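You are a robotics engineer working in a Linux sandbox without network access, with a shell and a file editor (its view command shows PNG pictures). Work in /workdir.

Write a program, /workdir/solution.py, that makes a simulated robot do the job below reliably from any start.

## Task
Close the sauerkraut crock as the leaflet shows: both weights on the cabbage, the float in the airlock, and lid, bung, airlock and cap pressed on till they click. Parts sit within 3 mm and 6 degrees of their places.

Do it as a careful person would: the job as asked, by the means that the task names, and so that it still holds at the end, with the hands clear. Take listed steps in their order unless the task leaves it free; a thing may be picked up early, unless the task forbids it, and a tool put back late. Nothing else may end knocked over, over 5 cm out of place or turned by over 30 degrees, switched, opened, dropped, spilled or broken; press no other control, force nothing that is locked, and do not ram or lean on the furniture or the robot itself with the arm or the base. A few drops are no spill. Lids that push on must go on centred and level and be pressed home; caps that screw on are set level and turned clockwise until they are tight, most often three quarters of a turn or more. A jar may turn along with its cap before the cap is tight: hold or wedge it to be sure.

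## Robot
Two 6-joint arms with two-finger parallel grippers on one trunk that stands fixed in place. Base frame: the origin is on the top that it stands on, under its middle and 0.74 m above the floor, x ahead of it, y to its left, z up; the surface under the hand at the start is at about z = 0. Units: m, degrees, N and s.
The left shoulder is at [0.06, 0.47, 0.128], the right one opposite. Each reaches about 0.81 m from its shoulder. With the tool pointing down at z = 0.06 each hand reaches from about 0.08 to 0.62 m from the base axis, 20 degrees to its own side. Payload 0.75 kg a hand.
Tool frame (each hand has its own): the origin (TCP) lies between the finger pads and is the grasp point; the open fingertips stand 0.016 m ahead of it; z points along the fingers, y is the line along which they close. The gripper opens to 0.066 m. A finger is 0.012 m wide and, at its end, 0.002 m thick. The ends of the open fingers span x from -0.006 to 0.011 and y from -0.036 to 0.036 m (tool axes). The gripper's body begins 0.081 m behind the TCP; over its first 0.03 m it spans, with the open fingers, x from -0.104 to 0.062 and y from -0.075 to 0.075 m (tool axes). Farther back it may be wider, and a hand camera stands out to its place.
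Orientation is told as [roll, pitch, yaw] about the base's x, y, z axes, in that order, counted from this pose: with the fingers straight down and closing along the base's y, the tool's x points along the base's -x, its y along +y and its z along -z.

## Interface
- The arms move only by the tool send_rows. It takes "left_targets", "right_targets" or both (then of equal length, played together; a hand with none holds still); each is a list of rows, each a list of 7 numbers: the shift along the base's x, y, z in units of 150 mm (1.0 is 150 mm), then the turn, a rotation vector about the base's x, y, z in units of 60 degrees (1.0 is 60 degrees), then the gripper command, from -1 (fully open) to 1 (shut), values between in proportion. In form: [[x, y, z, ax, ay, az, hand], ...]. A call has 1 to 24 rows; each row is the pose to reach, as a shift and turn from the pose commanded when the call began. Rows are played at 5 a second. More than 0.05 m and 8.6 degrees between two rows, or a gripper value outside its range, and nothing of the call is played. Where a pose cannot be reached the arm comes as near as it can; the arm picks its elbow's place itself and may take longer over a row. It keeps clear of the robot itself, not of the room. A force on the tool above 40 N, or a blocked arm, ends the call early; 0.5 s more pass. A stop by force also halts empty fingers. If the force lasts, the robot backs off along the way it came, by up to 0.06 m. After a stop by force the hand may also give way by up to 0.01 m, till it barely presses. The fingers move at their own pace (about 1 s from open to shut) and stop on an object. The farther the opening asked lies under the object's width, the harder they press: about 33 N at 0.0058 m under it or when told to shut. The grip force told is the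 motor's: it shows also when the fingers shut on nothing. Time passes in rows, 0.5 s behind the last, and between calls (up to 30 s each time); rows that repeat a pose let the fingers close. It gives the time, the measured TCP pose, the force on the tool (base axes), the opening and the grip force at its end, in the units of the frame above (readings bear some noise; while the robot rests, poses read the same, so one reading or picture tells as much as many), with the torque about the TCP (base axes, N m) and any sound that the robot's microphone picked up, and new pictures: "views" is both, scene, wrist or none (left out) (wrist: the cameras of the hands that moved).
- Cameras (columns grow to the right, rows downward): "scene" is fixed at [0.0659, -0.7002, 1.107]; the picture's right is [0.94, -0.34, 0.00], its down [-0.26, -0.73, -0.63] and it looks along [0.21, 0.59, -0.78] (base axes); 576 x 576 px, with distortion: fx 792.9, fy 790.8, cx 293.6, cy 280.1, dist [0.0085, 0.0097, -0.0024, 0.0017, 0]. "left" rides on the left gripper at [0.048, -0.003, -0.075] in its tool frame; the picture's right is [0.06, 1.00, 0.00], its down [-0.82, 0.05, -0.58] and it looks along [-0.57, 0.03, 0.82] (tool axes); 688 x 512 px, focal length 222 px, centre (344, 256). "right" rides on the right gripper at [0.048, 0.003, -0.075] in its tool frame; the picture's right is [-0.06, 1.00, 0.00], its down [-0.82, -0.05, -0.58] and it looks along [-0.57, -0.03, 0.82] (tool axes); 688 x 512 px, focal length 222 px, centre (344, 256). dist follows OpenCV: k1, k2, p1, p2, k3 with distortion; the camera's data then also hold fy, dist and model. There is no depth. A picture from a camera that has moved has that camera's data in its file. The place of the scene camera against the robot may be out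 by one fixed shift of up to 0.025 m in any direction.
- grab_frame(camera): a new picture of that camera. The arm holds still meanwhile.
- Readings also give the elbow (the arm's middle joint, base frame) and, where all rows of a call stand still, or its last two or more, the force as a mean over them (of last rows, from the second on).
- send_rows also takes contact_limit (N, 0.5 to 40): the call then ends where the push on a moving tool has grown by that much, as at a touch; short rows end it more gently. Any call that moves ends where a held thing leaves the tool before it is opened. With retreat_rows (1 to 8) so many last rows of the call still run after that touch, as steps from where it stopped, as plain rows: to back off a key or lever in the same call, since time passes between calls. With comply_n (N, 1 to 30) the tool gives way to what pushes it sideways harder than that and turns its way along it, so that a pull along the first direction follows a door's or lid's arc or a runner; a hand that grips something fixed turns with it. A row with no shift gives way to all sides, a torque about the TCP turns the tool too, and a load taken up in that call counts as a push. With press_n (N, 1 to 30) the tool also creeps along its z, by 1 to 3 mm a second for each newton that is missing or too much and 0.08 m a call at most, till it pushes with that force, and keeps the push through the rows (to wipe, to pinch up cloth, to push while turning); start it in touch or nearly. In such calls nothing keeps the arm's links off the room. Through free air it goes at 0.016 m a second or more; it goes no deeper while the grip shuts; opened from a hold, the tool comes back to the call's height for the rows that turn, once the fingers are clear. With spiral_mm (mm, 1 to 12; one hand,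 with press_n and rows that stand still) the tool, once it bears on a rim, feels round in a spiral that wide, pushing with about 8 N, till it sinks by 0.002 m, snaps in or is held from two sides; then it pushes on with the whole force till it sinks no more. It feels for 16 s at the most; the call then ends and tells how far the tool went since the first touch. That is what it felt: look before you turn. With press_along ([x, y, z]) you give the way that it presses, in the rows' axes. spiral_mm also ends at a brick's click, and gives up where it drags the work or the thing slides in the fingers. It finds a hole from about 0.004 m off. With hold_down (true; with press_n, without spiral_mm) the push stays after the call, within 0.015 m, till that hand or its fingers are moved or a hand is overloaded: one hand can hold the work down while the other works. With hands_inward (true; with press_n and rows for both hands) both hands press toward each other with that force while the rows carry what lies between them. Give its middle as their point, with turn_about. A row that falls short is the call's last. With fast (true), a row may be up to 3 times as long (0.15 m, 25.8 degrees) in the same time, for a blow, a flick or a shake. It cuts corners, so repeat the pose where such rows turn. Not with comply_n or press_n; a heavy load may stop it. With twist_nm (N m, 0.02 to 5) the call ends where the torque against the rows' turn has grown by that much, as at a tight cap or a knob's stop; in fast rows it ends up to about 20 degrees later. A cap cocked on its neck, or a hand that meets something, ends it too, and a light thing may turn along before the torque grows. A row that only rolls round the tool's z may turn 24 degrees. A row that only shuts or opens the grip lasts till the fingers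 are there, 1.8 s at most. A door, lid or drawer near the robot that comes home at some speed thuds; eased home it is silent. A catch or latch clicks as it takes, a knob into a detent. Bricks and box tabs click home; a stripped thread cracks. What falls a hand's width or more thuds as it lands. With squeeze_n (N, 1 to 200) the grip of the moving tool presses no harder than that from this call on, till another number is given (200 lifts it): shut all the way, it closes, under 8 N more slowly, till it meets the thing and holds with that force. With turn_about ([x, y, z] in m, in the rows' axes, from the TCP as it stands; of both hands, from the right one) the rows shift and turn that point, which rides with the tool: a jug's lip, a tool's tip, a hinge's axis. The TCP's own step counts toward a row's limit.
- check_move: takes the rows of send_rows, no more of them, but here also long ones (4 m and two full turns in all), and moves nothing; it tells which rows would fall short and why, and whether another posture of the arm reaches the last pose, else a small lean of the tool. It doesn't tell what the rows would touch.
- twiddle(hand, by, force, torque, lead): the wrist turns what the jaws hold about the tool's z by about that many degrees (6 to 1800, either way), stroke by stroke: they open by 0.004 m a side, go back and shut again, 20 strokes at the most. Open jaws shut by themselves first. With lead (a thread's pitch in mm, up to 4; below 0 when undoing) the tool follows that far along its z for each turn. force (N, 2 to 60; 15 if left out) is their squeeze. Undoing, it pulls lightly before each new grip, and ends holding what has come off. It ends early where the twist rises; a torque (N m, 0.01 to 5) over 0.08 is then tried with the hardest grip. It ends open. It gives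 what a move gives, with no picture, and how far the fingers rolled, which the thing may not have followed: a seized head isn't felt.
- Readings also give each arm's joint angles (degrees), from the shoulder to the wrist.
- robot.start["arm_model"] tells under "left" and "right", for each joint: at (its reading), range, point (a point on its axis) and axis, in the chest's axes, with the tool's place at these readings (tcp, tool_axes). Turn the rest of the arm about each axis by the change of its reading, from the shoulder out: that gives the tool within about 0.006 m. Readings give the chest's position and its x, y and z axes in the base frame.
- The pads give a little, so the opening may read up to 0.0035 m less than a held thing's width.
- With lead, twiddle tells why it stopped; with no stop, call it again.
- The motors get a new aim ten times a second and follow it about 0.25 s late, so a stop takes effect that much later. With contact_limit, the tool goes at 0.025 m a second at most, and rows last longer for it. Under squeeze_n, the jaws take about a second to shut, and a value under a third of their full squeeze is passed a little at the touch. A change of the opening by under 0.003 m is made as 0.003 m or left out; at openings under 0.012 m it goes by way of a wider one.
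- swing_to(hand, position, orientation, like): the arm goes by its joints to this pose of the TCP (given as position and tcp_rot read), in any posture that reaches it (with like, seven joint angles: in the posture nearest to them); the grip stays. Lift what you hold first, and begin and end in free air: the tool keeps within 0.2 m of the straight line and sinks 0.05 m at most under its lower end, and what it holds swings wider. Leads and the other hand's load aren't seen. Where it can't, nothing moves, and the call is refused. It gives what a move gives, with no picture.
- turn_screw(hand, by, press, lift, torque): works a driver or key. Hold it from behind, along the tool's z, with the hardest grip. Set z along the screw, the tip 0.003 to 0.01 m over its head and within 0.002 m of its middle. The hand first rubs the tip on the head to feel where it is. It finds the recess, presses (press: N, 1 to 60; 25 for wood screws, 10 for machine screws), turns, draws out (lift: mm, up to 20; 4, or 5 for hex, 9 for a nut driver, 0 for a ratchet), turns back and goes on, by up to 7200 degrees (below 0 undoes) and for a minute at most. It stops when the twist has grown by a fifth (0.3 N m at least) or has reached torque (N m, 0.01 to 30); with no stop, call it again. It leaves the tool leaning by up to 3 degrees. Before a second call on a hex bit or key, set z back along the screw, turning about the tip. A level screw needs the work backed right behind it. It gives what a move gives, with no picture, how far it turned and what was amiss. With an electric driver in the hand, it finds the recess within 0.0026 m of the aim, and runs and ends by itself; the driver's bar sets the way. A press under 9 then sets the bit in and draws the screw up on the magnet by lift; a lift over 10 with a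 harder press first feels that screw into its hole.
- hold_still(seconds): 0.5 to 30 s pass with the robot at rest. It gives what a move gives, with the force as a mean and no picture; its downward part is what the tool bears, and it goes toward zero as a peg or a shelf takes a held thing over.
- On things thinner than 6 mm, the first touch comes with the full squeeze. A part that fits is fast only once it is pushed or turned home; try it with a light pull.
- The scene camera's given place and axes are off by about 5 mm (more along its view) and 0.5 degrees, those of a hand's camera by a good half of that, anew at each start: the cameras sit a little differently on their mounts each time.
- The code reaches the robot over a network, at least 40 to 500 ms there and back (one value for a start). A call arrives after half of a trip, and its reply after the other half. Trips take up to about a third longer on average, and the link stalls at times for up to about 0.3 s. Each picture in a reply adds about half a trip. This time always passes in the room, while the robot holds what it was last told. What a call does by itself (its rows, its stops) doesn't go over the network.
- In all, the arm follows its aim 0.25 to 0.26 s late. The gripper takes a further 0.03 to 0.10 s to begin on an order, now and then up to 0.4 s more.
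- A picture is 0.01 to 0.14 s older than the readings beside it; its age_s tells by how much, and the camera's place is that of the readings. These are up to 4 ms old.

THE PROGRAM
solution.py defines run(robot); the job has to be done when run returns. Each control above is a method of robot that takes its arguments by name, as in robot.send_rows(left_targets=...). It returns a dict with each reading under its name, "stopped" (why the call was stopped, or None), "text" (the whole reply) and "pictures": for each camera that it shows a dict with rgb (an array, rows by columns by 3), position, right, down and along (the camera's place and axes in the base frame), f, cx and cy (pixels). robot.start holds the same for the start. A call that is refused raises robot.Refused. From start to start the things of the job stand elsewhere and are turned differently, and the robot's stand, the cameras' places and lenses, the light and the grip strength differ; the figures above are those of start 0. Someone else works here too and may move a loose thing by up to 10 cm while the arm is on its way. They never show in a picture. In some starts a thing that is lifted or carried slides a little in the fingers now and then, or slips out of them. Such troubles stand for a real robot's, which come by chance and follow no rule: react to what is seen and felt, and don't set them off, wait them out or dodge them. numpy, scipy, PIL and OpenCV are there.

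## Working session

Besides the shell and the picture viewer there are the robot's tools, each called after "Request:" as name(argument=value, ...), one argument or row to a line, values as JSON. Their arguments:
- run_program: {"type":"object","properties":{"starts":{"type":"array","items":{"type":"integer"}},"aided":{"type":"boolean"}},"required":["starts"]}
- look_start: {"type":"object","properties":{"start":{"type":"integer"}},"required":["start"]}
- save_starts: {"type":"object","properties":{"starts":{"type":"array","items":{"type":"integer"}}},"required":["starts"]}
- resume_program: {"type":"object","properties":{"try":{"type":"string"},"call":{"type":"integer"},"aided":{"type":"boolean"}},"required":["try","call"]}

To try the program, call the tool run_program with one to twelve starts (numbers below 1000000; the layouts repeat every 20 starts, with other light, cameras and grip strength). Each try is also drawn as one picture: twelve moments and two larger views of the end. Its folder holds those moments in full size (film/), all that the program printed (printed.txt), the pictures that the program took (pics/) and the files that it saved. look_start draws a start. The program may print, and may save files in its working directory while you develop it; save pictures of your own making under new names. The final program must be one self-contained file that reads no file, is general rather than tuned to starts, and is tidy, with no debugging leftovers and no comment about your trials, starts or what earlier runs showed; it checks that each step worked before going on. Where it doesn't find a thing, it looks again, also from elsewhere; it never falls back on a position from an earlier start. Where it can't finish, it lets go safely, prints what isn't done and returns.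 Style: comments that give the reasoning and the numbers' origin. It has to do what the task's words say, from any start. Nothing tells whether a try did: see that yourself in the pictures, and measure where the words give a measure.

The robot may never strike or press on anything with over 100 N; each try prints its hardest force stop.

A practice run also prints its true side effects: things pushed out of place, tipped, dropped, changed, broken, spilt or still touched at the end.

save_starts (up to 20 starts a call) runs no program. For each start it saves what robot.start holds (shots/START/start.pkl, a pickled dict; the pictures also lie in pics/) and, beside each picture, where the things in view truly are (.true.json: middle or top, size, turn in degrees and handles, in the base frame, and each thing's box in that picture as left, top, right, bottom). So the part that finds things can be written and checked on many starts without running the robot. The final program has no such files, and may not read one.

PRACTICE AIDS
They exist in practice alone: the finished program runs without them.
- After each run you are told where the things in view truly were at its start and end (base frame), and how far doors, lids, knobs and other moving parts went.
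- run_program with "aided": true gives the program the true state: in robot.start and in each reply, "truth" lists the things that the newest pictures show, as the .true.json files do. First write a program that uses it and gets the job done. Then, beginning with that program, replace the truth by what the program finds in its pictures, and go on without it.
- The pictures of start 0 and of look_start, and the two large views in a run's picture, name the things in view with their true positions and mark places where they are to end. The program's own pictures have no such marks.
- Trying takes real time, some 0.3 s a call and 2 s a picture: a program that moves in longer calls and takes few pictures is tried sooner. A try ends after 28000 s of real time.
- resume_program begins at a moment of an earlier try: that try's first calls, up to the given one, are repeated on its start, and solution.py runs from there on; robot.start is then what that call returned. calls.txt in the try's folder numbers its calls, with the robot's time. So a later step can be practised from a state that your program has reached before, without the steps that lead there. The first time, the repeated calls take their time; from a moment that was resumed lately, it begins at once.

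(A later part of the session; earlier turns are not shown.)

```bash
cd /workdir/dev; sed -n 1,260p src/70_job.py
```

```text
# ---------------------------------------------------------------------------
# The job.
# ---------------------------------------------------------------------------
# The leaflet's order.  For each part: the height of the mouth that it goes into, and the heights of
# its lower end when the fingers let go and when it is in place.  They follow from the parts' sizes.
# The fingers don't fit into the airlock, so they let the float go with their tips 2 mm over its rim.
# For a part that has to click, push is the gap and the height at which the fingertips can press on it:
# beside the lid's collar, around the bung's hole, just inside the airlock's rim, on top of the cap.
Step = namedtuple("Step", "shape mouth release seat push")
STEPS = [Step(shape, *np.multiply(heights, MM), push and tuple(np.multiply(push, MM))) for shape, heights, push in [
    (WEIGHT, (135, 98, 98), None), (WEIGHT, (135, 98, 98), None), (LID, (135, 127, 127), (66, 147)),
    (BUNG, (163, 149, 149), (22, 175)), (CUP, (175, 153, 153), (18, 222)), (FLOAT, (230, 206, 189), None),
    (CAP, (230, 217, 217), (12, 233))]]
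LID_STEP, LID_TOP, TUBE_TOP = STEPS[2], 147 * MM, 222 * MM
# Where to try, along and across the camera's view, if a part catches on an edge.  The
# fits have 1 to 1.5 mm of play, and a picture tells the distance least well.
PROBES = np.array([(0, 0), (2.2, 0), (-2.2, 0), (0, 2.2), (0, -2.2)]) * MM
# Poses of the left hand for a look round, as (x, y, z, heading, lean); the right hand's
# are their mirror images.  They cover the table and turn every wrist joint.
SURVEY = [(0.25, 0.22, 0.28, -15, 12), (0.38, 0.2, 0.27, -125, 0), (0.22, 0.1, 0.28, 35, -10),
          (0.36, 0.22, 0.27, 110, 8), (0.34, 0.3, 0.28, -95, 20)]
# A plan that costs more than this has the arm at a limit or the hand close to something.
AWKWARD = 10
# How many moves a step may take, and how often the same setback may come.
ATTEMPTS, REPEATS = 24, 5


class Missing(Setback):
    """A part isn't where it was."""

    def __init__(self, part):
        super().__init__(f"the {part.shape.name} isn't where it was")
        self.part = part


class Job:
    def __init__(self, robot):
        self.robot = robot
        self.world = World()
        self.arms = [Arm(robot, self.world, side) for side in SIDES]
        self.planner = Planner(self.world, self.arms)
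        self.crock = Part(CROCK, shift(0.35 * X), FOUND)  # its shape grows by all that has clicked onto it
        self.fitted = []  # the parts of the steps that are done
        self.last_seen = {}  # where to begin looking for a shape that is missing
        self.chosen = None  # the pose that the part in hand was taken for
        self.setback = None  # the last one, until the hands are clear of it

    # -- looking ------------------------------------------------------------

    def view_of(self, arm, picture):
        view = View(arm.side, picture, arm.gap)
        arm.q = view.q
        arm.offsets.append(between(arm.reading, view.read_tool))
        if self.world.seat_support[arm.side] < 0.95 and arm.grip == -1 and not arm.load:
            self.world.find_fingers(view)
        self.world.aim(view)
        other = self.planner.other(arm)
        view.mask_robot(*self.world.balls(other.side, other.q, other.gap))
        view.carried = [(each.load.shape, each.tool @ each.in_hand) for each in self.arms if each.load]
        return view

    def picture(self, arm):
        return self.view_of(arm, self.robot.grab_frame(camera=arm.side)["pictures"][arm.side])

    def pictures_from(self, arm, poses):
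        """A picture from each pose, or from a little above it where something tall is in the way."""
        views = []
        for pose in poses:
            tools = shift(np.outer(np.arange(0.03 if arm.load else 0, 0.1, 0.01), Z)) @ pose
            q = np.clip(self.world.joints(arm.side, tools)[0], Q_LOW, Q_HIGH)
            room = self.planner.clearance(arm, q, arm.gap, self.planner.parked(self.planner.other(arm)))
            free = (room > 5 * MM) & (self.planner.room_for(tools[:, :3, 3]) > HOVER)
            if free.any():
                self.go_to(arm, tools[free.argmax()])
                views.append(self.picture(arm))
        return views

    def look_round(self, arm):
        """Pictures of the whole table; the arm ends parked."""
        out = np.sign(SHOULDER[arm.side][1])
        views = self.pictures_from(arm, [aimed([x, out * y, z], out * heading * DEG, lean * DEG)
                                         for x, y, z, heading, lean in SURVEY])
        self.park(arm)
        return views + [self.picture(arm)]

    def look_over(self, arm, place):
        """Pictures of a place and its surroundings, with the fingers hiding a different side in each."""
        way = (place - SHOULDER[arm.side])[:2]
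        position = np.r_[SHOULDER[arm.side][:2] + way * np.clip(norm(way), 0.3, 0.42) / norm(way), 0.28]
        pose = aimed(position, np.arctan2(way[1], way[0]), np.clip(2 * (norm(way) - 0.4), 0, 0.5))
        return self.pictures_from(arm, pose @ turn(2, np.array([-50, 50]) * DEG))

    def survey(self):
        """Find the parts, calibrate both arms on them and map the rest of the table."""
        world = self.world
        views = [self.view_of(arm, self.robot.start["pictures"][arm.side]) for arm in self.arms]
        for arm in self.arms:
            self.park(arm)
        for arm in self.arms:
            views += self.look_round(arm)
        for view in views:
            world.learn_tint(view)
        # The big parts come first: with the arms calibrated on them the small ones are told more surely.
        for shape in (CROCK, LID, WEIGHT, WEIGHT, CAP, BUNG, FLOAT, CUP):
            for place in world.discover(views, shape, RESTS[shape][:1])[:1]:
                part = world.add(Part(shape, levelled(shape, place[0][2].pose, RESTS[shape]), FOUND))
                for _, view, result in place if shape in (CROCK, LID) else place[:1]:
                    world.record(view, part, result)
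                world.solve()
                if shape is CUP:
                    world.check_stem(views, part)
        # Now that all is known roughly, each sighting is made again from a close guess.
        for view in views:
            world.aim(view)
            for part in world.parts:
                part.sightings = [sighting for sighting in part.sightings if sighting[1] is not view.q]
            world.update(view, world.parts)
        world.map_table(views)
        self.crock = next((part for part in world.parts if part.shape is CROCK), self.crock)

    def search(self, shape, rests, near):
        """Find a part afresh: around where it was last seen, then all over the table.

        It may rest in one of the given ways or, after a fall, askew on something else."""
        world, views = self.world, []
        arms = sorted(self.arms, key=lambda arm: norm(near - SHOULDER[arm.side]) + bool(arm.load))
        for thorough, arm in itertools.product((False, True), arms):
            views += self.look_round(arm) if thorough else self.look_over(arm, near)
            finds = [(place[0][0] - 0.1 * askew, askew, place[0][2].pose) for askew in (False, True)
                     for place in world.discover(views, shape, rests, askew)[:1]]
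            merit, askew, pose = max(finds, key=lambda find: find[0], default=(0, False, None))
            # A doubtful match will do only when the whole table has shown nothing better.
            if merit > (1.5 if thorough and arm is arms[1] else 1.7):
                part = world.add(Part(shape, pose, ASKEW) if askew else Part(shape, levelled(shape, pose, rests), FOUND))
                if shape is CUP and lies(part.pose):
                    world.check_stem(views, part)
                for view in views:
                    world.aim(view)
                    world.update(view, [part])
                # A look-alike or a picture of the part doesn't stay in place from one view to the next.
                if len(part.sightings) > 1:
                    world.map_table(views)
                    return part
                world.remove(part)
        raise Setback(f"the {shape.name} is nowhere to be seen")

    def find_crock(self):
        """Once the lid is on, the crock is known by that."""
        shape, height = (LID, LID_STEP.seat) if len(self.fitted) > 2 else (CROCK, 0.0)
        found = self.search(shape, [raised(RESTS[shape][0], height)], self.crock.middle)
        self.world.remove(found)
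        self.relocate(self.world.add(self.crock), found.pose)

    def relocate(self, part, pose):
        """Believe a part to be at a new pose.  What lies in the crock goes with it."""
        if not part.level:
            return self.world.move(part, pose, ASKEW)
        pose = levelled(part.shape, pose, [part.anchor])
        if part is self.crock:
            for inside in set(self.fitted) & set(self.world.parts):
                self.relocate(inside, shift((pose - part.pose)[:3, 3]) @ inside.pose)
        self.world.move(part, pose, NUDGED)

    def refit_load(self, arm, view):
        """See how the part lies in the fingers now: it may have slid down or swung between the pads."""
        if arm.gap < HOLDS[arm.load.shape].width / 2:
            raise Setback(f"the {arm.load.shape.name} slipped out of the fingers")
        shape, held, pad = arm.load.shape, view.tool @ arm.in_hand, view.tool @ shift(PAD)
        best = fit(view, shape, held, belief(held, pad, 0.3 * MM, 0.15 * DEG), [], 3)
        # Some other pose nearly always fits a little better, so a slide has to be clearly more likely.
        merit = best.support + 0.15 if best else 0
        for sunk, swung in itertools.product((0, 3, 7, 12), (0, -8, 8)) if merit < 1 else []:
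            guess = raised(pad @ turn(1, swung * DEG) @ inv(pad) @ held, -sunk * MM)
            prior = belief(guess, pad, np.array([2, 1, 2]) * MM, np.array([1, 3, 2]) * DEG)
            result = fit(view, shape, guess, prior, [], 12)
            if result and result.support - 0.003 * (sunk + abs(swung)) > merit:
                best, merit = result, result.support - 0.003 * (sunk + abs(swung))
        if not best or best.support < 0.4:
            raise Setback(f"the {shape.name} doesn't show in the fingers")
        arm.in_hand = inv(view.tool) @ best.pose
        view.carried = [(shape, best.pose)]
        return best

    def look(self, arm, *wanted):
        """Take a picture and bring everything in it up to date.  The wanted parts have to show."""
        world, view = self.world, self.picture(arm)
        if arm.load:
            self.refit_load(arm, view)
        for part in wanted:
            here, nearby = world.track(view, part), world.track(view, part, NUDGED if part.level else ASKEW)
            if nearby and nearby.support > (here.support + 0.08 if here else 0):
                self.relocate(part, nearby.pose)
        results = world.update(view, world.parts)
        for part in wanted:
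            if not results[part]:
                raise Missing(part)
        return view

    # -- moving -------------------------------------------------------------

    def travel(self, arm, q):
        arm.follow(self.planner.route(arm, q), pace=0.8 if arm.load else 1.0, rest=2)

    def go_to(self, arm, tool):
        self.park(self.planner.other(arm))
        self.travel(arm, np.clip(self.world.joints(arm.side, tool)[0], Q_LOW, Q_HIGH))

    def away(self, arm):
        return abs(arm.q - self.planner.parked(arm)).max() > 6 * DEG

    def park(self, arm):
        if self.away(arm):
            self.travel(arm, self.planner.parked(arm))

    # -- handling -----------------------------------------------------------

    def take(self, plan):
        arm, part, hold = plan.arm, plan.part, HOLDS[plan.part.shape]
        arm.set_gap(hold.opening)
        self.go_to(arm, raised(part.pose @ plan.grasp, HOVER))
        view = self.look(arm, part)
        if part.shape is CUP and lies(part.pose) and self.world.check_stem([view], part):
            raise Setback("the airlock lies the other way round")
        arm.glide(raised(part.pose @ plan.grasp, 0.6 * HOVER))
        self.look(arm, part)
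        if arm.lower(part.pose @ plan.grasp, PAD, step=9 * MM) > 3 * MM:
            raise Setback(f"the fingers met something beside the {part.shape.name}")
        arm.set_gap(0, hold.squeeze)
        if not 0.65 * hold.width < arm.gap < hold.width + 5 * MM:
            raise Missing(part)
        # The pads draw the part to their middle, but it still stands on its floor.
        view = self.picture(arm)
        drawn = self.world.track(view, part, NUDGED if part.level else ASKEW)
        arm.load, arm.in_hand = part, inv(view.tool) @ (drawn.pose if drawn else part.pose)
        self.world.remove(part)
        arm.rise(HOVER)

    def best_goal(self, arm, goals):
        """Of these poses for the load, and their turns about its axis, the one that the arm reaches best."""
        goals = (np.asarray(goals)[:, None] @ spins_of(arm.load.shape)).reshape(-1, 4, 4)
        costs = self.planner.effort(arm, goals @ inv(arm.in_hand), arm.gap + RELEASE)
        return goals[costs.argmin()] if np.isfinite(costs.min()) else None

    def let_go(self, arm):
        """Open the fingers a little, rise clear of the part, and open them wide."""
        part, arm.load = arm.load, None
        arm.set_gap(min(HOLDS[part.shape].width + RELEASE, OPEN_GAP))
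        arm.rise(0.045)
        arm.set_gap(OPEN_GAP)

    def leave(self, arm, pose, spread):
        """Let the load go, and see that it has come to rest at about this pose."""
        part = arm.load
        part.restart(pose, spread)
        self.world.add(part)
        self.let_go(arm)
        self.look(arm, part)
```

```bash
cd /workdir/dev; sed -n 260,500p src/70_job.py
```

```text
    def set_aside(self, arm, places):
        shape, goal = arm.load.shape, self.best_goal(arm, places)
        if goal is None:
            raise Setback(f"there is no place to lay the {shape.name} down")
        self.go_to(arm, raised(goal, 0.03) @ inv(arm.in_hand))
        self.look(arm)
        if arm.lower(goal @ inv(arm.in_hand), carry(arm.in_hand, shape.middle), within=4 * MM, step=9 * MM) > 5 * MM:
            raise Setback(f"the {shape.name} met something on its way down to the table")
        self.leave(arm, levelled(shape, arm.tool @ arm.in_hand, RESTS[shape]), NUDGED)

    # -- the leaflet's steps --------------------------------------------------

    def on_axis(self, height):
        return shift(carry(self.crock.pose, Z * height))

    def goals_for(self, step):
        """The poses in which to let the part go.  The first weight may be turned any way; the second faces it."""
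        if step.shape is not WEIGHT:
            return [self.on_axis(step.release)]
        if self.fitted:
            return [self.on_axis(step.release) @ turn(2, yaw_of(self.fitted[0].pose) + np.pi)]
        return self.on_axis(step.release) @ SPINS

    def loose(self, shape):
        return [part for part in self.world.parts if part.shape is shape and part not in self.fitted]

    def sits(self, part, step, within):
        """Whether a part lies within this distance of its place, and within the task's 6 degrees less a margin."""
        facing = step.shape is WEIGHT and self.fitted and part is not self.fitted[0]
        yaw = yaw_of(self.fitted[0].pose) + np.pi if facing else yaw_of(part.pose)
        miss = between(part.pose @ shift(part.shape.middle),
                       self.on_axis(step.seat) @ turn(2, yaw) @ shift(part.shape.middle))
        return (length_of(miss) < [within, 5 * DEG]).all()

    def plan_for(self, step):
        goals, parts = self.goals_for(step), self.loose(step.shape)
        # One that lies amiss in the crock is in the way of the other.
        parts = [part for part in parts if part.middle[2] > CABBAGE][:1] or parts
        options = [self.planner.plans(part, goals) for part in parts]
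        if len(options) == 2:
            # The turn of the first weight has to suit the second too.
            costs = np.minimum([[plan.cost for plan in plans] for plans in options], 2 * AWKWARD)
            totals = 1.01 * costs + np.roll(costs[::-1], len(goals) // 2, axis=1)
            return sum(options, [])[totals.argmin()]
        return min(options[0], key=lambda plan: plan.cost)

    def insert(self, arm, step, goal):
        """Bring the load over its seat, lower it in and, if it is a push fit, press it home."""
        part, clicks, release = arm.load, arm.clicks, goal[2, 3] - self.crock.pose[2, 3]

        def over(height, aside=(0, 0)):
            """The tool's pose with the load at this height, and this far off the axis along the camera's view."""
            tool = self.on_axis(height) @ turn(2, yaw_of(goal)) @ inv(arm.in_hand)
            across = tool[:3, 1] * [1, 1, 0]
            return shift(aside[0] * np.cross(across, Z) + aside[1] * across) @ tool

        wanted = [self.crock]
        if step.shape is LID:
            # The lid hides the crock once it is over it, so the last look at the crock is from beside it.
            hover = over(step.mouth + 0.04)
            self.go_to(arm, shift(0.16 * hover[:3, 1] * np.sign(hover[:3, 1] @ (arm.tool - hover)[:3, 3])) @ hover)
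            self.look(arm, wanted.pop())
        self.go_to(arm, over(step.mouth + 0.035))
        self.look(arm, *wanted)
        # A weight passes the rim a little towards the crock's middle, where it has room to spare.
        inset = shift(-2 * MM * goal[:3, 1] * (step.shape is WEIGHT))
        entered = max(release + 2.5 * MM, step.mouth - 0.012)
        for probe in PROBES:
            arm.lower(inset @ over(step.mouth + 7 * MM, probe), arm.in_hand[:3, 3], step=9 * MM)
            self.look(arm, *wanted)
            depth = step.mouth - entered - arm.lower(inset @ over(entered, probe), arm.in_hand[:3, 3])
            if depth > 3 * MM:
                break
            arm.rise(0.025)
        else:
            raise Setback(f"the {step.shape.name} keeps catching on an edge")
        short = arm.lower(over(release, probe), arm.in_hand[:3, 3], within=2 * MM if step.push else MM)
        if step.shape is FLOAT and abs(release + short - TUBE_TOP) < 4 * MM < short:
            # Its two ends look alike, but only the open one goes over the airlock's inner tube.
            arm.in_hand = arm.in_hand @ shift(FLOAT.middle) @ turn(0, np.pi) @ shift(-FLOAT.middle)
            raise Setback("the float is upside down")
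        if short > 4 * MM and not step.push:
            raise Setback(f"the {step.shape.name} doesn't go all the way in")
        if step.push and arm.clicks == clicks:
            arm.set_gap(0)
            arm.press(PAD, short + 4 * MM)
        if step.push and arm.clicks > clicks:
            self.fasten(part, step)
            self.let_go(arm)
            self.look(arm, self.crock)
        else:
            self.leave(arm, self.on_axis(step.seat) @ turn(2, yaw_of(goal)), ASKEW if step.push else NUDGED)

    def push_home(self, part, step):
        """Press on a part with the fingertips, which can push harder than the pads can hold."""
        gap, height = step.push
        leans = np.arange(-40, 41, 10) * DEG
        # A leaning finger bears with a corner of its end.
        spots = FINGER_MIDDLE + FINGER_TIP * Z + np.outer(np.sign(leans) * PAD_ASIDE, X)
        tools = self.on_axis(height) @ SPINS[:, None] @ aimed(np.zeros(3), 0, leans) @ shift(-spots)
        costs = np.array([self.planner.effort(arm, tools, gap, [self.crock, part]) for arm in self.arms])
        if not np.isfinite(costs.min()):
            raise Setback(f"neither hand can press on the {step.shape.name}")
        side, spin, lean = np.unravel_index(costs.argmin(), costs.shape)
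        arm, grip = self.arms[side], inv(self.crock.pose) @ tools[spin, lean]
        arm.set_gap(OPEN_GAP)
        self.go_to(arm, raised(self.crock.pose @ grip, 0.04))
        self.look(arm, self.crock, part)
        arm.set_gap(gap)
        clicks = arm.clicks
        short = arm.lower(self.crock.pose @ grip, spots[lean])
        if arm.clicks == clicks and short < 0.01:
            arm.press(spots[lean], short + 6 * MM, shove=True)
        if arm.clicks == clicks:
            raise Setback(f"the {step.shape.name} doesn't click")
        self.world.remove(part)
        self.fasten(part, step)
        arm.rise(0.045)
        arm.set_gap(OPEN_GAP)
        self.look(arm, self.crock)

    def fasten(self, part, step):
        """A part that has clicked is one with the crock from now on, and what it covers can be forgotten."""
        self.world.remove(self.crock)
        for covered in set(self.fitted) & set(self.world.parts):
            self.world.remove(covered)
        self.crock.shape = self.crock.shape.topped(part.shape, step.seat)
        self.crock.restart(levelled(self.crock.shape, self.crock.pose, [np.eye(4)]), NUDGED)
        self.world.add(self.crock)
        self.fitted.append(part)

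    def find_all(self, step):
        """Make sure that the crock and the parts for this step are known."""
        if self.crock not in self.world.parts:
            self.find_crock()
        held = sum(bool(arm.load) for arm in self.arms)
        while len(self.loose(step.shape)) + held < STEPS[len(self.fitted):].count(step):
            floor = step.seat if step.shape in (WEIGHT, LID) else LID_TOP
            rests = RESTS[step.shape] + [raised(rest, floor) for rest in RESTS[step.shape]]
            rests.append(raised(resting(step.shape, UPRIGHT), step.seat))
            self.search(step.shape, rests, self.last_seen.get(step.shape, self.crock.middle))

    def fetch(self, step):
        """Take a part for this step; or, where that is awkward, first lay it somewhere better."""
        goals, plan = self.goals_for(step), self.plan_for(step)
        relay = self.planner.relay(plan.part, goals) if plan.cost > AWKWARD else plan
        if not np.isfinite(min(plan.cost, relay.cost)):
            raise Setback(f"neither hand can take the {step.shape.name} to its place")
        if relay.cost < plan.cost:
            self.take(relay)
            self.look(relay.arm)
            self.set_aside(relay.arm, [relay.goal])
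        else:
            self.take(plan)
            self.chosen = plan.goal

    def attempt(self, step, tries):
        """Get one move further with a step, from whatever state things are in."""
        self.find_all(step)
        arm = next((arm for arm in self.arms if arm.load), None)
        if arm:
            self.look(arm)
            goals = [self.chosen] if step.shape is WEIGHT and not self.fitted else self.goals_for(step)
            # A part that is held lower down than planned has to be let go that much higher up.
            lifts = np.arange(0, step.mouth - step.release - 5 * MM, 2 * MM)[:4]
            found = (self.best_goal(arm, raised(np.array(goals), lift)) for lift in lifts)
            goal = next((goal for goal in found if goal is not None), None)
            tries["insert"] += 1
            # After two goes in vain, a fresh grip may do better.
            if goal is None or tries["insert"] > 2:
                return self.set_aside(arm, self.planner.spare_places(arm.load))
            return self.insert(arm, step, goal)
        tries["insert"] = 0
        for part in self.loose(step.shape):
            if not step.push and self.sits(part, step, 2.6 * MM):
                return self.fitted.append(part)
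            if step.push and self.sits(part, step, 6 * MM) and tries["push"] < 2:
                tries["push"] += 1
                return self.push_home(part, step)
        tries["push"] = 0
        return self.fetch(step)

    def recover(self, setback):
        """Note what is missing, and get the hands clear of what went wrong."""
        if isinstance(setback, Missing) and setback.part in self.world.parts:
            self.last_seen[setback.part.shape] = setback.part.middle
            self.world.remove(setback.part)
        for arm in filter(self.away, self.arms):
            self.planner.shunned.append(arm.tool)
            arm.send([arm.aim] * 3)
            if arm.load and arm.gap < HOLDS[arm.load.shape].width / 2:
                self.last_seen[arm.load.shape], arm.load = arm.tool[:3, 3], None
            if not arm.load and arm.grip == 1:
                arm.set_gap(arm.gap + RELEASE)
            arm.rise(0.04)
            if not arm.load:
                arm.set_gap(OPEN_GAP)

    def persist(self, action, done, limit):
        """Repeat an action, recovering from its setbacks, until it is done or clearly in vain."""
        setbacks = Counter()
        for _ in range(limit):
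            if done() or max(setbacks.values(), default=0) > REPEATS:
                break
            try:
                if self.setback:
                    self.recover(self.setback)
                self.setback = None
                action()
            except (Setback, np.linalg.LinAlgError) as setback:
                print(f"Setback: {setback}")
                setbacks[str(setback)] += 1
                self.setback = setback
        return done()

    def withdraw(self):
        """Lay down what is still held, and park both hands."""
        for arm in self.arms:
            if arm.load:
                self.set_aside(arm, self.planner.spare_places(arm.load))
        for arm in self.arms:
            self.park(arm)

    def work(self):
        self.persist(self.survey, lambda: self.world.parts, 3)
        for number, step in enumerate(STEPS):
            tries = Counter()
            if not self.persist(lambda: self.attempt(step, tries), lambda: len(self.fitted) > number, ATTEMPTS):
                break
        clear = self.persist(self.withdraw, lambda: not any(arm.load or self.away(arm) for arm in self.arms), 4)
        left = [step.shape.name for step in STEPS[len(self.fitted):]]
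        print(f"Not done: {', '.join(left)}." if left else "The crock is closed.")
        if not clear:
            print("Not done: getting both hands empty and clear.")


def run(robot):
    Job(robot).work()
```

```bash
cd /workdir/dev; cat src/40_world.py
```

```text
# ---------------------------------------------------------------------------
# What is known of the room.  The readings are off by degrees, mostly through
# fixed zero errors of the joints, so these errors and the parts' places are
# solved for together, from all sightings at once.
# ---------------------------------------------------------------------------
# Spreads of an arm's unknowns: six joint zeros, the camera's seat, the shoulder's place.
ARM_SPREAD = np.r_[np.array([0.6, 0.6, 0.6, 3, 3, 3]) * DEG, [1.5 * MM] * 3, [0.4 * DEG] * 3, [2 * MM] * 3]
UNKNOWNS = {"left": np.arange(15), "right": np.arange(15, 30)}
# What that model leaves unexplained in a sighting.
SIGHTING_FLOOR = np.diag(np.repeat([0.3 * MM, 0.1 * DEG], 3) ** 2)
# How far a part may be from where it was found or put: (shifts, turns) along the base's axes.
FOUND = ((0.03, 0.03, 0.3 * MM), (0.2 * DEG, 0.2 * DEG, 20 * DEG))
NUDGED = ((4 * MM, 4 * MM, 0.3 * MM), (0.2 * DEG, 0.2 * DEG, 5 * DEG))
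ASKEW = ((4 * MM, 4 * MM, 6 * MM), (6 * DEG, 6 * DEG, 6 * DEG))
# Share of a model's edge points that have to lie on edges of the picture.
GOOD_SUPPORT = 0.6
CELL = 0.01
TABLE = np.moveaxis(np.mgrid[-0.1:0.9:CELL, -0.75:0.75:CELL, 0:1], 0, -1)[:, :, 0]
LEVELS = np.arange(CELL / 2, 0.4, CELL)


def convincing(result):
    return result is not None and result.seen > 12 and result.support > GOOD_SUPPORT


class Part:
    """A thing of the job, with the sightings of it since it last moved."""

    def __init__(self, shape, pose, spread):
        self.shape = shape
        self.restart(pose, spread)

    def restart(self, pose, spread):
        self.pose = self.anchor = pose
        self.level = spread is not ASKEW  # whether it is known to lie flat
        self.prior = belief(pose, shift(self.middle), *spread)
        self.sightings = []

    @property
    def middle(self):
        return carry(self.pose, self.shape.middle)


class World:
    def __init__(self):
        self.parts = []
        self.past = []  # earlier places of parts, whose sightings still calibrate the arms
        self.errors = np.zeros(30)
        self.covariance = np.diag(np.tile(ARM_SPREAD, 2) ** 2)
        self.seat = dict(CAMERA_MOUNT)  # each camera against its own fingers
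        self.seat_support = dict.fromkeys(SIDES, 0.0)
        self.tints = {side: [] for side in SIDES}
        self.cell_shades = []  # for each picture that went into the map
        self.bare = np.zeros(TABLE.shape[:2], bool)
        self.room = np.ones(self.bare.shape + LEVELS.shape)

    def flange(self, side, q):
        errors = self.errors[UNKNOWNS[side]]
        return shift(errors[12:]) @ forward(side, q + errors[:6])

    def camera(self, side, q):
        return self.flange(side, q) @ from_twist(self.errors[UNKNOWNS[side]][6:12]) @ self.seat[side]

    def tool(self, side, q):
        """Where the fingers' frame truly is at these readings."""
        return self.camera(side, q) @ inv(self.seat[side])

    def joints(self, side, tool):
        """The readings at which the fingers' frame is at these poses, and the arm's span there."""
        errors = self.errors[UNKNOWNS[side]]
        q, span = inverse(side, shift(-errors[12:]) @ tool @ inv(from_twist(errors[6:12])), FULL_REACH - 0.02)
        return q - errors[:6], span

    def balls(self, side, q, gap):
        return arm_balls(side, q + self.errors[UNKNOWNS[side]][:6], gap)

    def levers(self, side, q, pose):
        """How each of the arm's unknowns moves what it sees at this pose, in that pose's axes."""
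        point, flange = pose[..., :3, 3], self.flange(side, q)
        axes = flange[..., :3, :3]
        swung = np.cross(axes, (point - flange[..., :3, 3])[..., None], axis=-2)
        joints = jacobian(side, q + self.errors[UNKNOWNS[side]][:6], point)
        shifts = np.concatenate([joints[..., :3, :], axes, swung, np.eye(3) + 0 * axes], -1)
        turns = np.concatenate([joints[..., 3:, :], 0 * axes, axes, 0 * axes], -1)
        back = np.swapaxes(pose[..., :3, :3], -1, -2)
        return np.concatenate([back @ shifts, back @ turns], -2)

    def solve(self):
        """Least squares over all sightings, with less and less weight on those that disagree."""
        parts = self.parts + self.past
        own = 30 + np.arange(6 * len(parts)).reshape(-1, 6)
        for tolerance in (1e5, 1e3, 100, 25, 25):
            normal = np.zeros((30 + own.size,) * 2)
            gradient = np.r_[self.errors / np.tile(ARM_SPREAD, 2) ** 2, np.zeros(own.size)]
            normal[:30, :30] = np.diag(np.tile(ARM_SPREAD, 2) ** -2)
            for part, index in zip(parts, own):
                normal[np.ix_(index, index)] = part.prior
                gradient[index] = part.prior @ to_twist(inv(part.anchor) @ part.pose)
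            for side in SIDES:
                records = [(index, part.pose, *sighting[1:]) for part, index in zip(parts, own)
                           for sighting in part.sightings if sighting[0] == side]
                if not records:
                    continue
                index, pose, q, seen, weight = map(np.array, zip(*records))
                miss = to_twist(inv(pose) @ self.camera(side, q) @ seen)
                weight = weight / (1 + np.einsum("ni,nij,nj->n", miss, weight, miss) / tolerance)[:, None, None]
                rows = np.zeros((len(miss), 6, len(gradient)))
                rows[:, :, UNKNOWNS[side]] = self.levers(side, q, pose)
                rows[np.arange(len(miss))[:, None], np.arange(6), index] = -1
                weighted = (weight @ rows).reshape(-1, len(gradient))
                normal += rows.reshape(weighted.shape).T @ weighted
                gradient += weighted.T @ miss.ravel()
            self.covariance = inv(normal)
            step = -self.covariance @ gradient
            self.errors += step[:30]
            for part, index in zip(parts, own):
                part.pose = part.pose @ from_twist(step[index])

    def doubt(self, side, q, part):
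        """Covariance of where the part should appear to this camera, in the part's axes."""
        index = np.r_[UNKNOWNS[side], 30 + 6 * self.parts.index(part) + np.arange(6)]
        rows = np.c_[self.levers(side, q, part.pose), -np.eye(6)]
        return rows @ self.covariance[np.ix_(index, index)] @ rows.T

    def add(self, part):
        self.parts.append(part)
        self.solve()
        return part

    def remove(self, part):
        """The part is in a hand now, or gone."""
        if len(part.sightings) > 1:
            self.past.append(copy.copy(part))
        self.parts.remove(part)
        self.solve()

    def move(self, part, pose, spread):
        self.remove(part)
        part.restart(pose, spread)
        self.add(part)

    def record(self, view, part, result):
        weight = np.linalg.solve(np.eye(6) + result.information @ SIGHTING_FLOOR, result.information)
        part.sightings.append((view.side, view.q, inv(view.pose) @ result.unbiased, weight))

    def aim(self, view):
        view.pose, view.tool = self.camera(view.side, view.q), self.tool(view.side, view.q)
        if self.tints[view.side]:
            view.tint = np.median(self.tints[view.side], axis=0)

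    def find_fingers(self, view):
        """Seat the camera against the open fingers; it may be off by up to 9 mm, most along its view."""
        self.aim(view)
        guesses = view.pose @ inv(CAMERA_MOUNT[view.side]) @ shift(
            np.array(list(itertools.product((-4, 0, 4), (-4, 0, 4), (-7, -2, 2, 7)))) * MM)
        results = [fit(view, Fingers(view.gap), guess, belief(guess, guess, 4 * MM, 0.3 * DEG), None, slide=8)
                   for guess in guesses]
        best = max(filter(None, results), key=lambda result: result.support, default=None)
        if best and best.support > max(0.8, self.seat_support[view.side]):
            self.seat[view.side], self.seat_support[view.side] = inv(best.pose) @ view.pose, best.support
        self.aim(view)

    def learn_tint(self, view):
        """The table's colour: the commonest one in the space that the arms work in."""
        pixels, depth = view.project(TABLE[20:65, 25:125].reshape(-1, 3))
        pixels = pixels[(depth > 0) & ~view.sample(view.masked, pixels, True)]
        shades = view.shades[tuple(np.rint(pixels).astype(int).T[::-1])]
        if len(shades) > 300:
            tint = np.median(shades, axis=0)
            for _ in range(4):
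                tint = np.average(shades, 0, np.exp(-norm((shades - tint) / [0.03, 0.05, 0.4], axis=1) ** 2) + 1e-9)
            self.tints[view.side].append(tint)

    def things(self, view, but=None):
        """All that may hide a part in this view, as (shape, pose)."""
        return [(part.shape, part.pose) for part in self.parts if part is not but] + view.carried

    def track(self, view, part, spread=None):
        """Fit a part where it is believed to be, or within a further spread of that; None if it isn't there."""
        doubt = self.doubt(view.side, view.q, part) + 6 * SIGHTING_FLOOR
        if spread:
            doubt += inv(belief(part.pose, shift(part.middle), *spread))
        slide = 2.5 * np.sqrt(np.linalg.eigvalsh(doubt[:3, :3])[-1]) * view.focal / norm(part.middle - view.pose[:3, 3])
        # The float shows through the airlock's wall.
        others = view.carried if part.shape is FLOAT and part.middle[2] > RIM else self.things(view, but=part)
        near = fit(view, part.shape, part.pose, inv(doubt), others, 3)
        far = fit(view, part.shape, part.pose, inv(doubt), others, min(slide, 25)) if slide > 5 else None
        # A shadow's border can pass for an edge, so a fit farther off has to be clearly better.
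        if convincing(far) and not (convincing(near) and near.support > far.support - 0.05):
            return far
        return near if convincing(near) else None

    def update(self, view, parts):
        """Record those of the parts that show where they are believed to be, and return their fits."""
        results = {part: self.track(view, part) for part in parts}
        for part, result in results.items():
            if result:
                self.record(view, part, result)
        self.solve()
        self.aim(view)
        return results

    def check_stem(self, views, part):
        """But for its stem a lying airlock looks the same either way round.  Returns whether it had to be turned."""
        barrel = shift(Z * CUP.tubes[0, 2:].mean())
        turned = part.pose @ barrel @ turn(0, np.pi) @ inv(barrel)
        wrong = sum(stem_evidence(view, turned) - stem_evidence(view, part.pose) for view in views) > 3
        if wrong:
            part.restart(turned, NUDGED)
            self.solve()
        return wrong

    def discover(self, views, shape, rests, askew=False):
        """Places where these views show such a part, other than the known ones; the best attested first.

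        Each is a list of (merit, view, Fit), again the best first."""
        finds = []
        for view in views:
            self.aim(view)
            tilt = np.sqrt(np.trace(self.covariance[np.ix_(*[UNKNOWNS[view.side][3:5]] * 2)]))
            slack = (0.012, 12 * DEG) if askew else (2 * MM + 0.2 * tilt, 0.5 * DEG + tilt)
            results = detect(view, shape, rests, self.things(view), slack)
            finds += [(merit, view, result) for merit, result in results]
        places = []
        for find in sorted(finds, key=lambda each: -each[0]):
            middle = carry(find[2].pose, shape.middle)
            if self.room_at(middle * [1, 1, 0]) < -shape.radius - CELL:
                continue  # a picture on the leaflet, say
            if any(part.shape.distance(carry(inv(part.pose), middle)) < -3 * MM
                   or (part.shape is shape and norm(part.middle - middle) < 0.025) for part in self.parts):
                continue
            for place in places:
                if norm(carry(place[0][2].pose, shape.middle) - middle) < 0.02 + 0.4 * shape.radius:
                    place.append(find)
                    break
            else:
                places.append([find])
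        # A merit of 2 is a perfect match; look-alikes get about 1.3.
        return sorted(places, key=lambda place: -sum(max(merit - 1.3, 0.01) ** 2 for merit, _, _ in place))

    def map_table(self, views):
        """Work out the room over the table, from how often each of its cells shows the table's colour."""
        for view in views:
            self.aim(view)
            pixels, depth = view.project(TABLE)
            covered = view.masked.copy()
            for shape, pose in self.things(view):
                covered |= view.silhouette(shape.pieces, pose)
            covered = cv2.dilate(covered.astype(np.uint8), np.ones((9, 9))) > 0
            self.cell_shades.append(view.sample(cv2.blur(view.shades, (3, 3)), pixels, 0) - view.tint)
            self.cell_shades[-1][(depth < 0.05) | view.sample(covered, pixels, True)] = np.nan
        shades = np.ma.masked_invalid(self.cell_shades)
        low, high = np.array(COLOURS["table"]).T
        share = ((shades > low) & (shades < high)).all(-1).mean(0).filled(np.nan)
        # Clear glass makes the table behind it a little greener and darker.
        red, green, light = np.moveaxis(np.ma.median(shades, axis=0).filled(0), -1, 0)
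        glass = ndimage.binary_opening((green - red > 0.045) & (light < -0.2), np.ones((3, 3)))
        self.bare = (share > 0.3) & ~glass
        taken = ndimage.binary_opening((share <= 0.3) | glass, np.ones((2, 2)))
        patches = ndimage.label(taken)[0]
        # A tall thing hides much table behind it, so a small patch is a low thing (3 cm), or a part that
        # was found later.  A large one rises from there as steeply as the leaflet, and a jar is 17 cm high.
        large = taken & (np.bincount(patches.ravel())[patches] > 100)
        large = ndimage.minimum_filter(ndimage.maximum_filter(large, 5), 5)
        for part in self.parts:
            under = patches[norm(TABLE - part.middle * [1, 1, 0], axis=-1) < CELL]
            taken &= large | ~np.isin(patches, under)
        heights = np.maximum(0.03 * (taken | large) + 2 * CELL * ndimage.distance_transform_edt(large), 0.17 * glass)
        solid = LEVELS < heights[..., None]
        if solid.any():
            outside, inside = (ndimage.distance_transform_edt(each) - 0.5 for each in (~solid, solid))
            self.room = np.where(solid, -inside, outside) * CELL

    def room_at(self, points):
        """How far points are from the things that are no parts of the job."""
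        index = np.moveaxis((points - TABLE[0, 0] - Z * LEVELS[0]) / CELL, -1, 0)
        return ndimage.map_coordinates(self.room, index.reshape(3, -1), order=1, mode="nearest").reshape(index.shape[1:])
```

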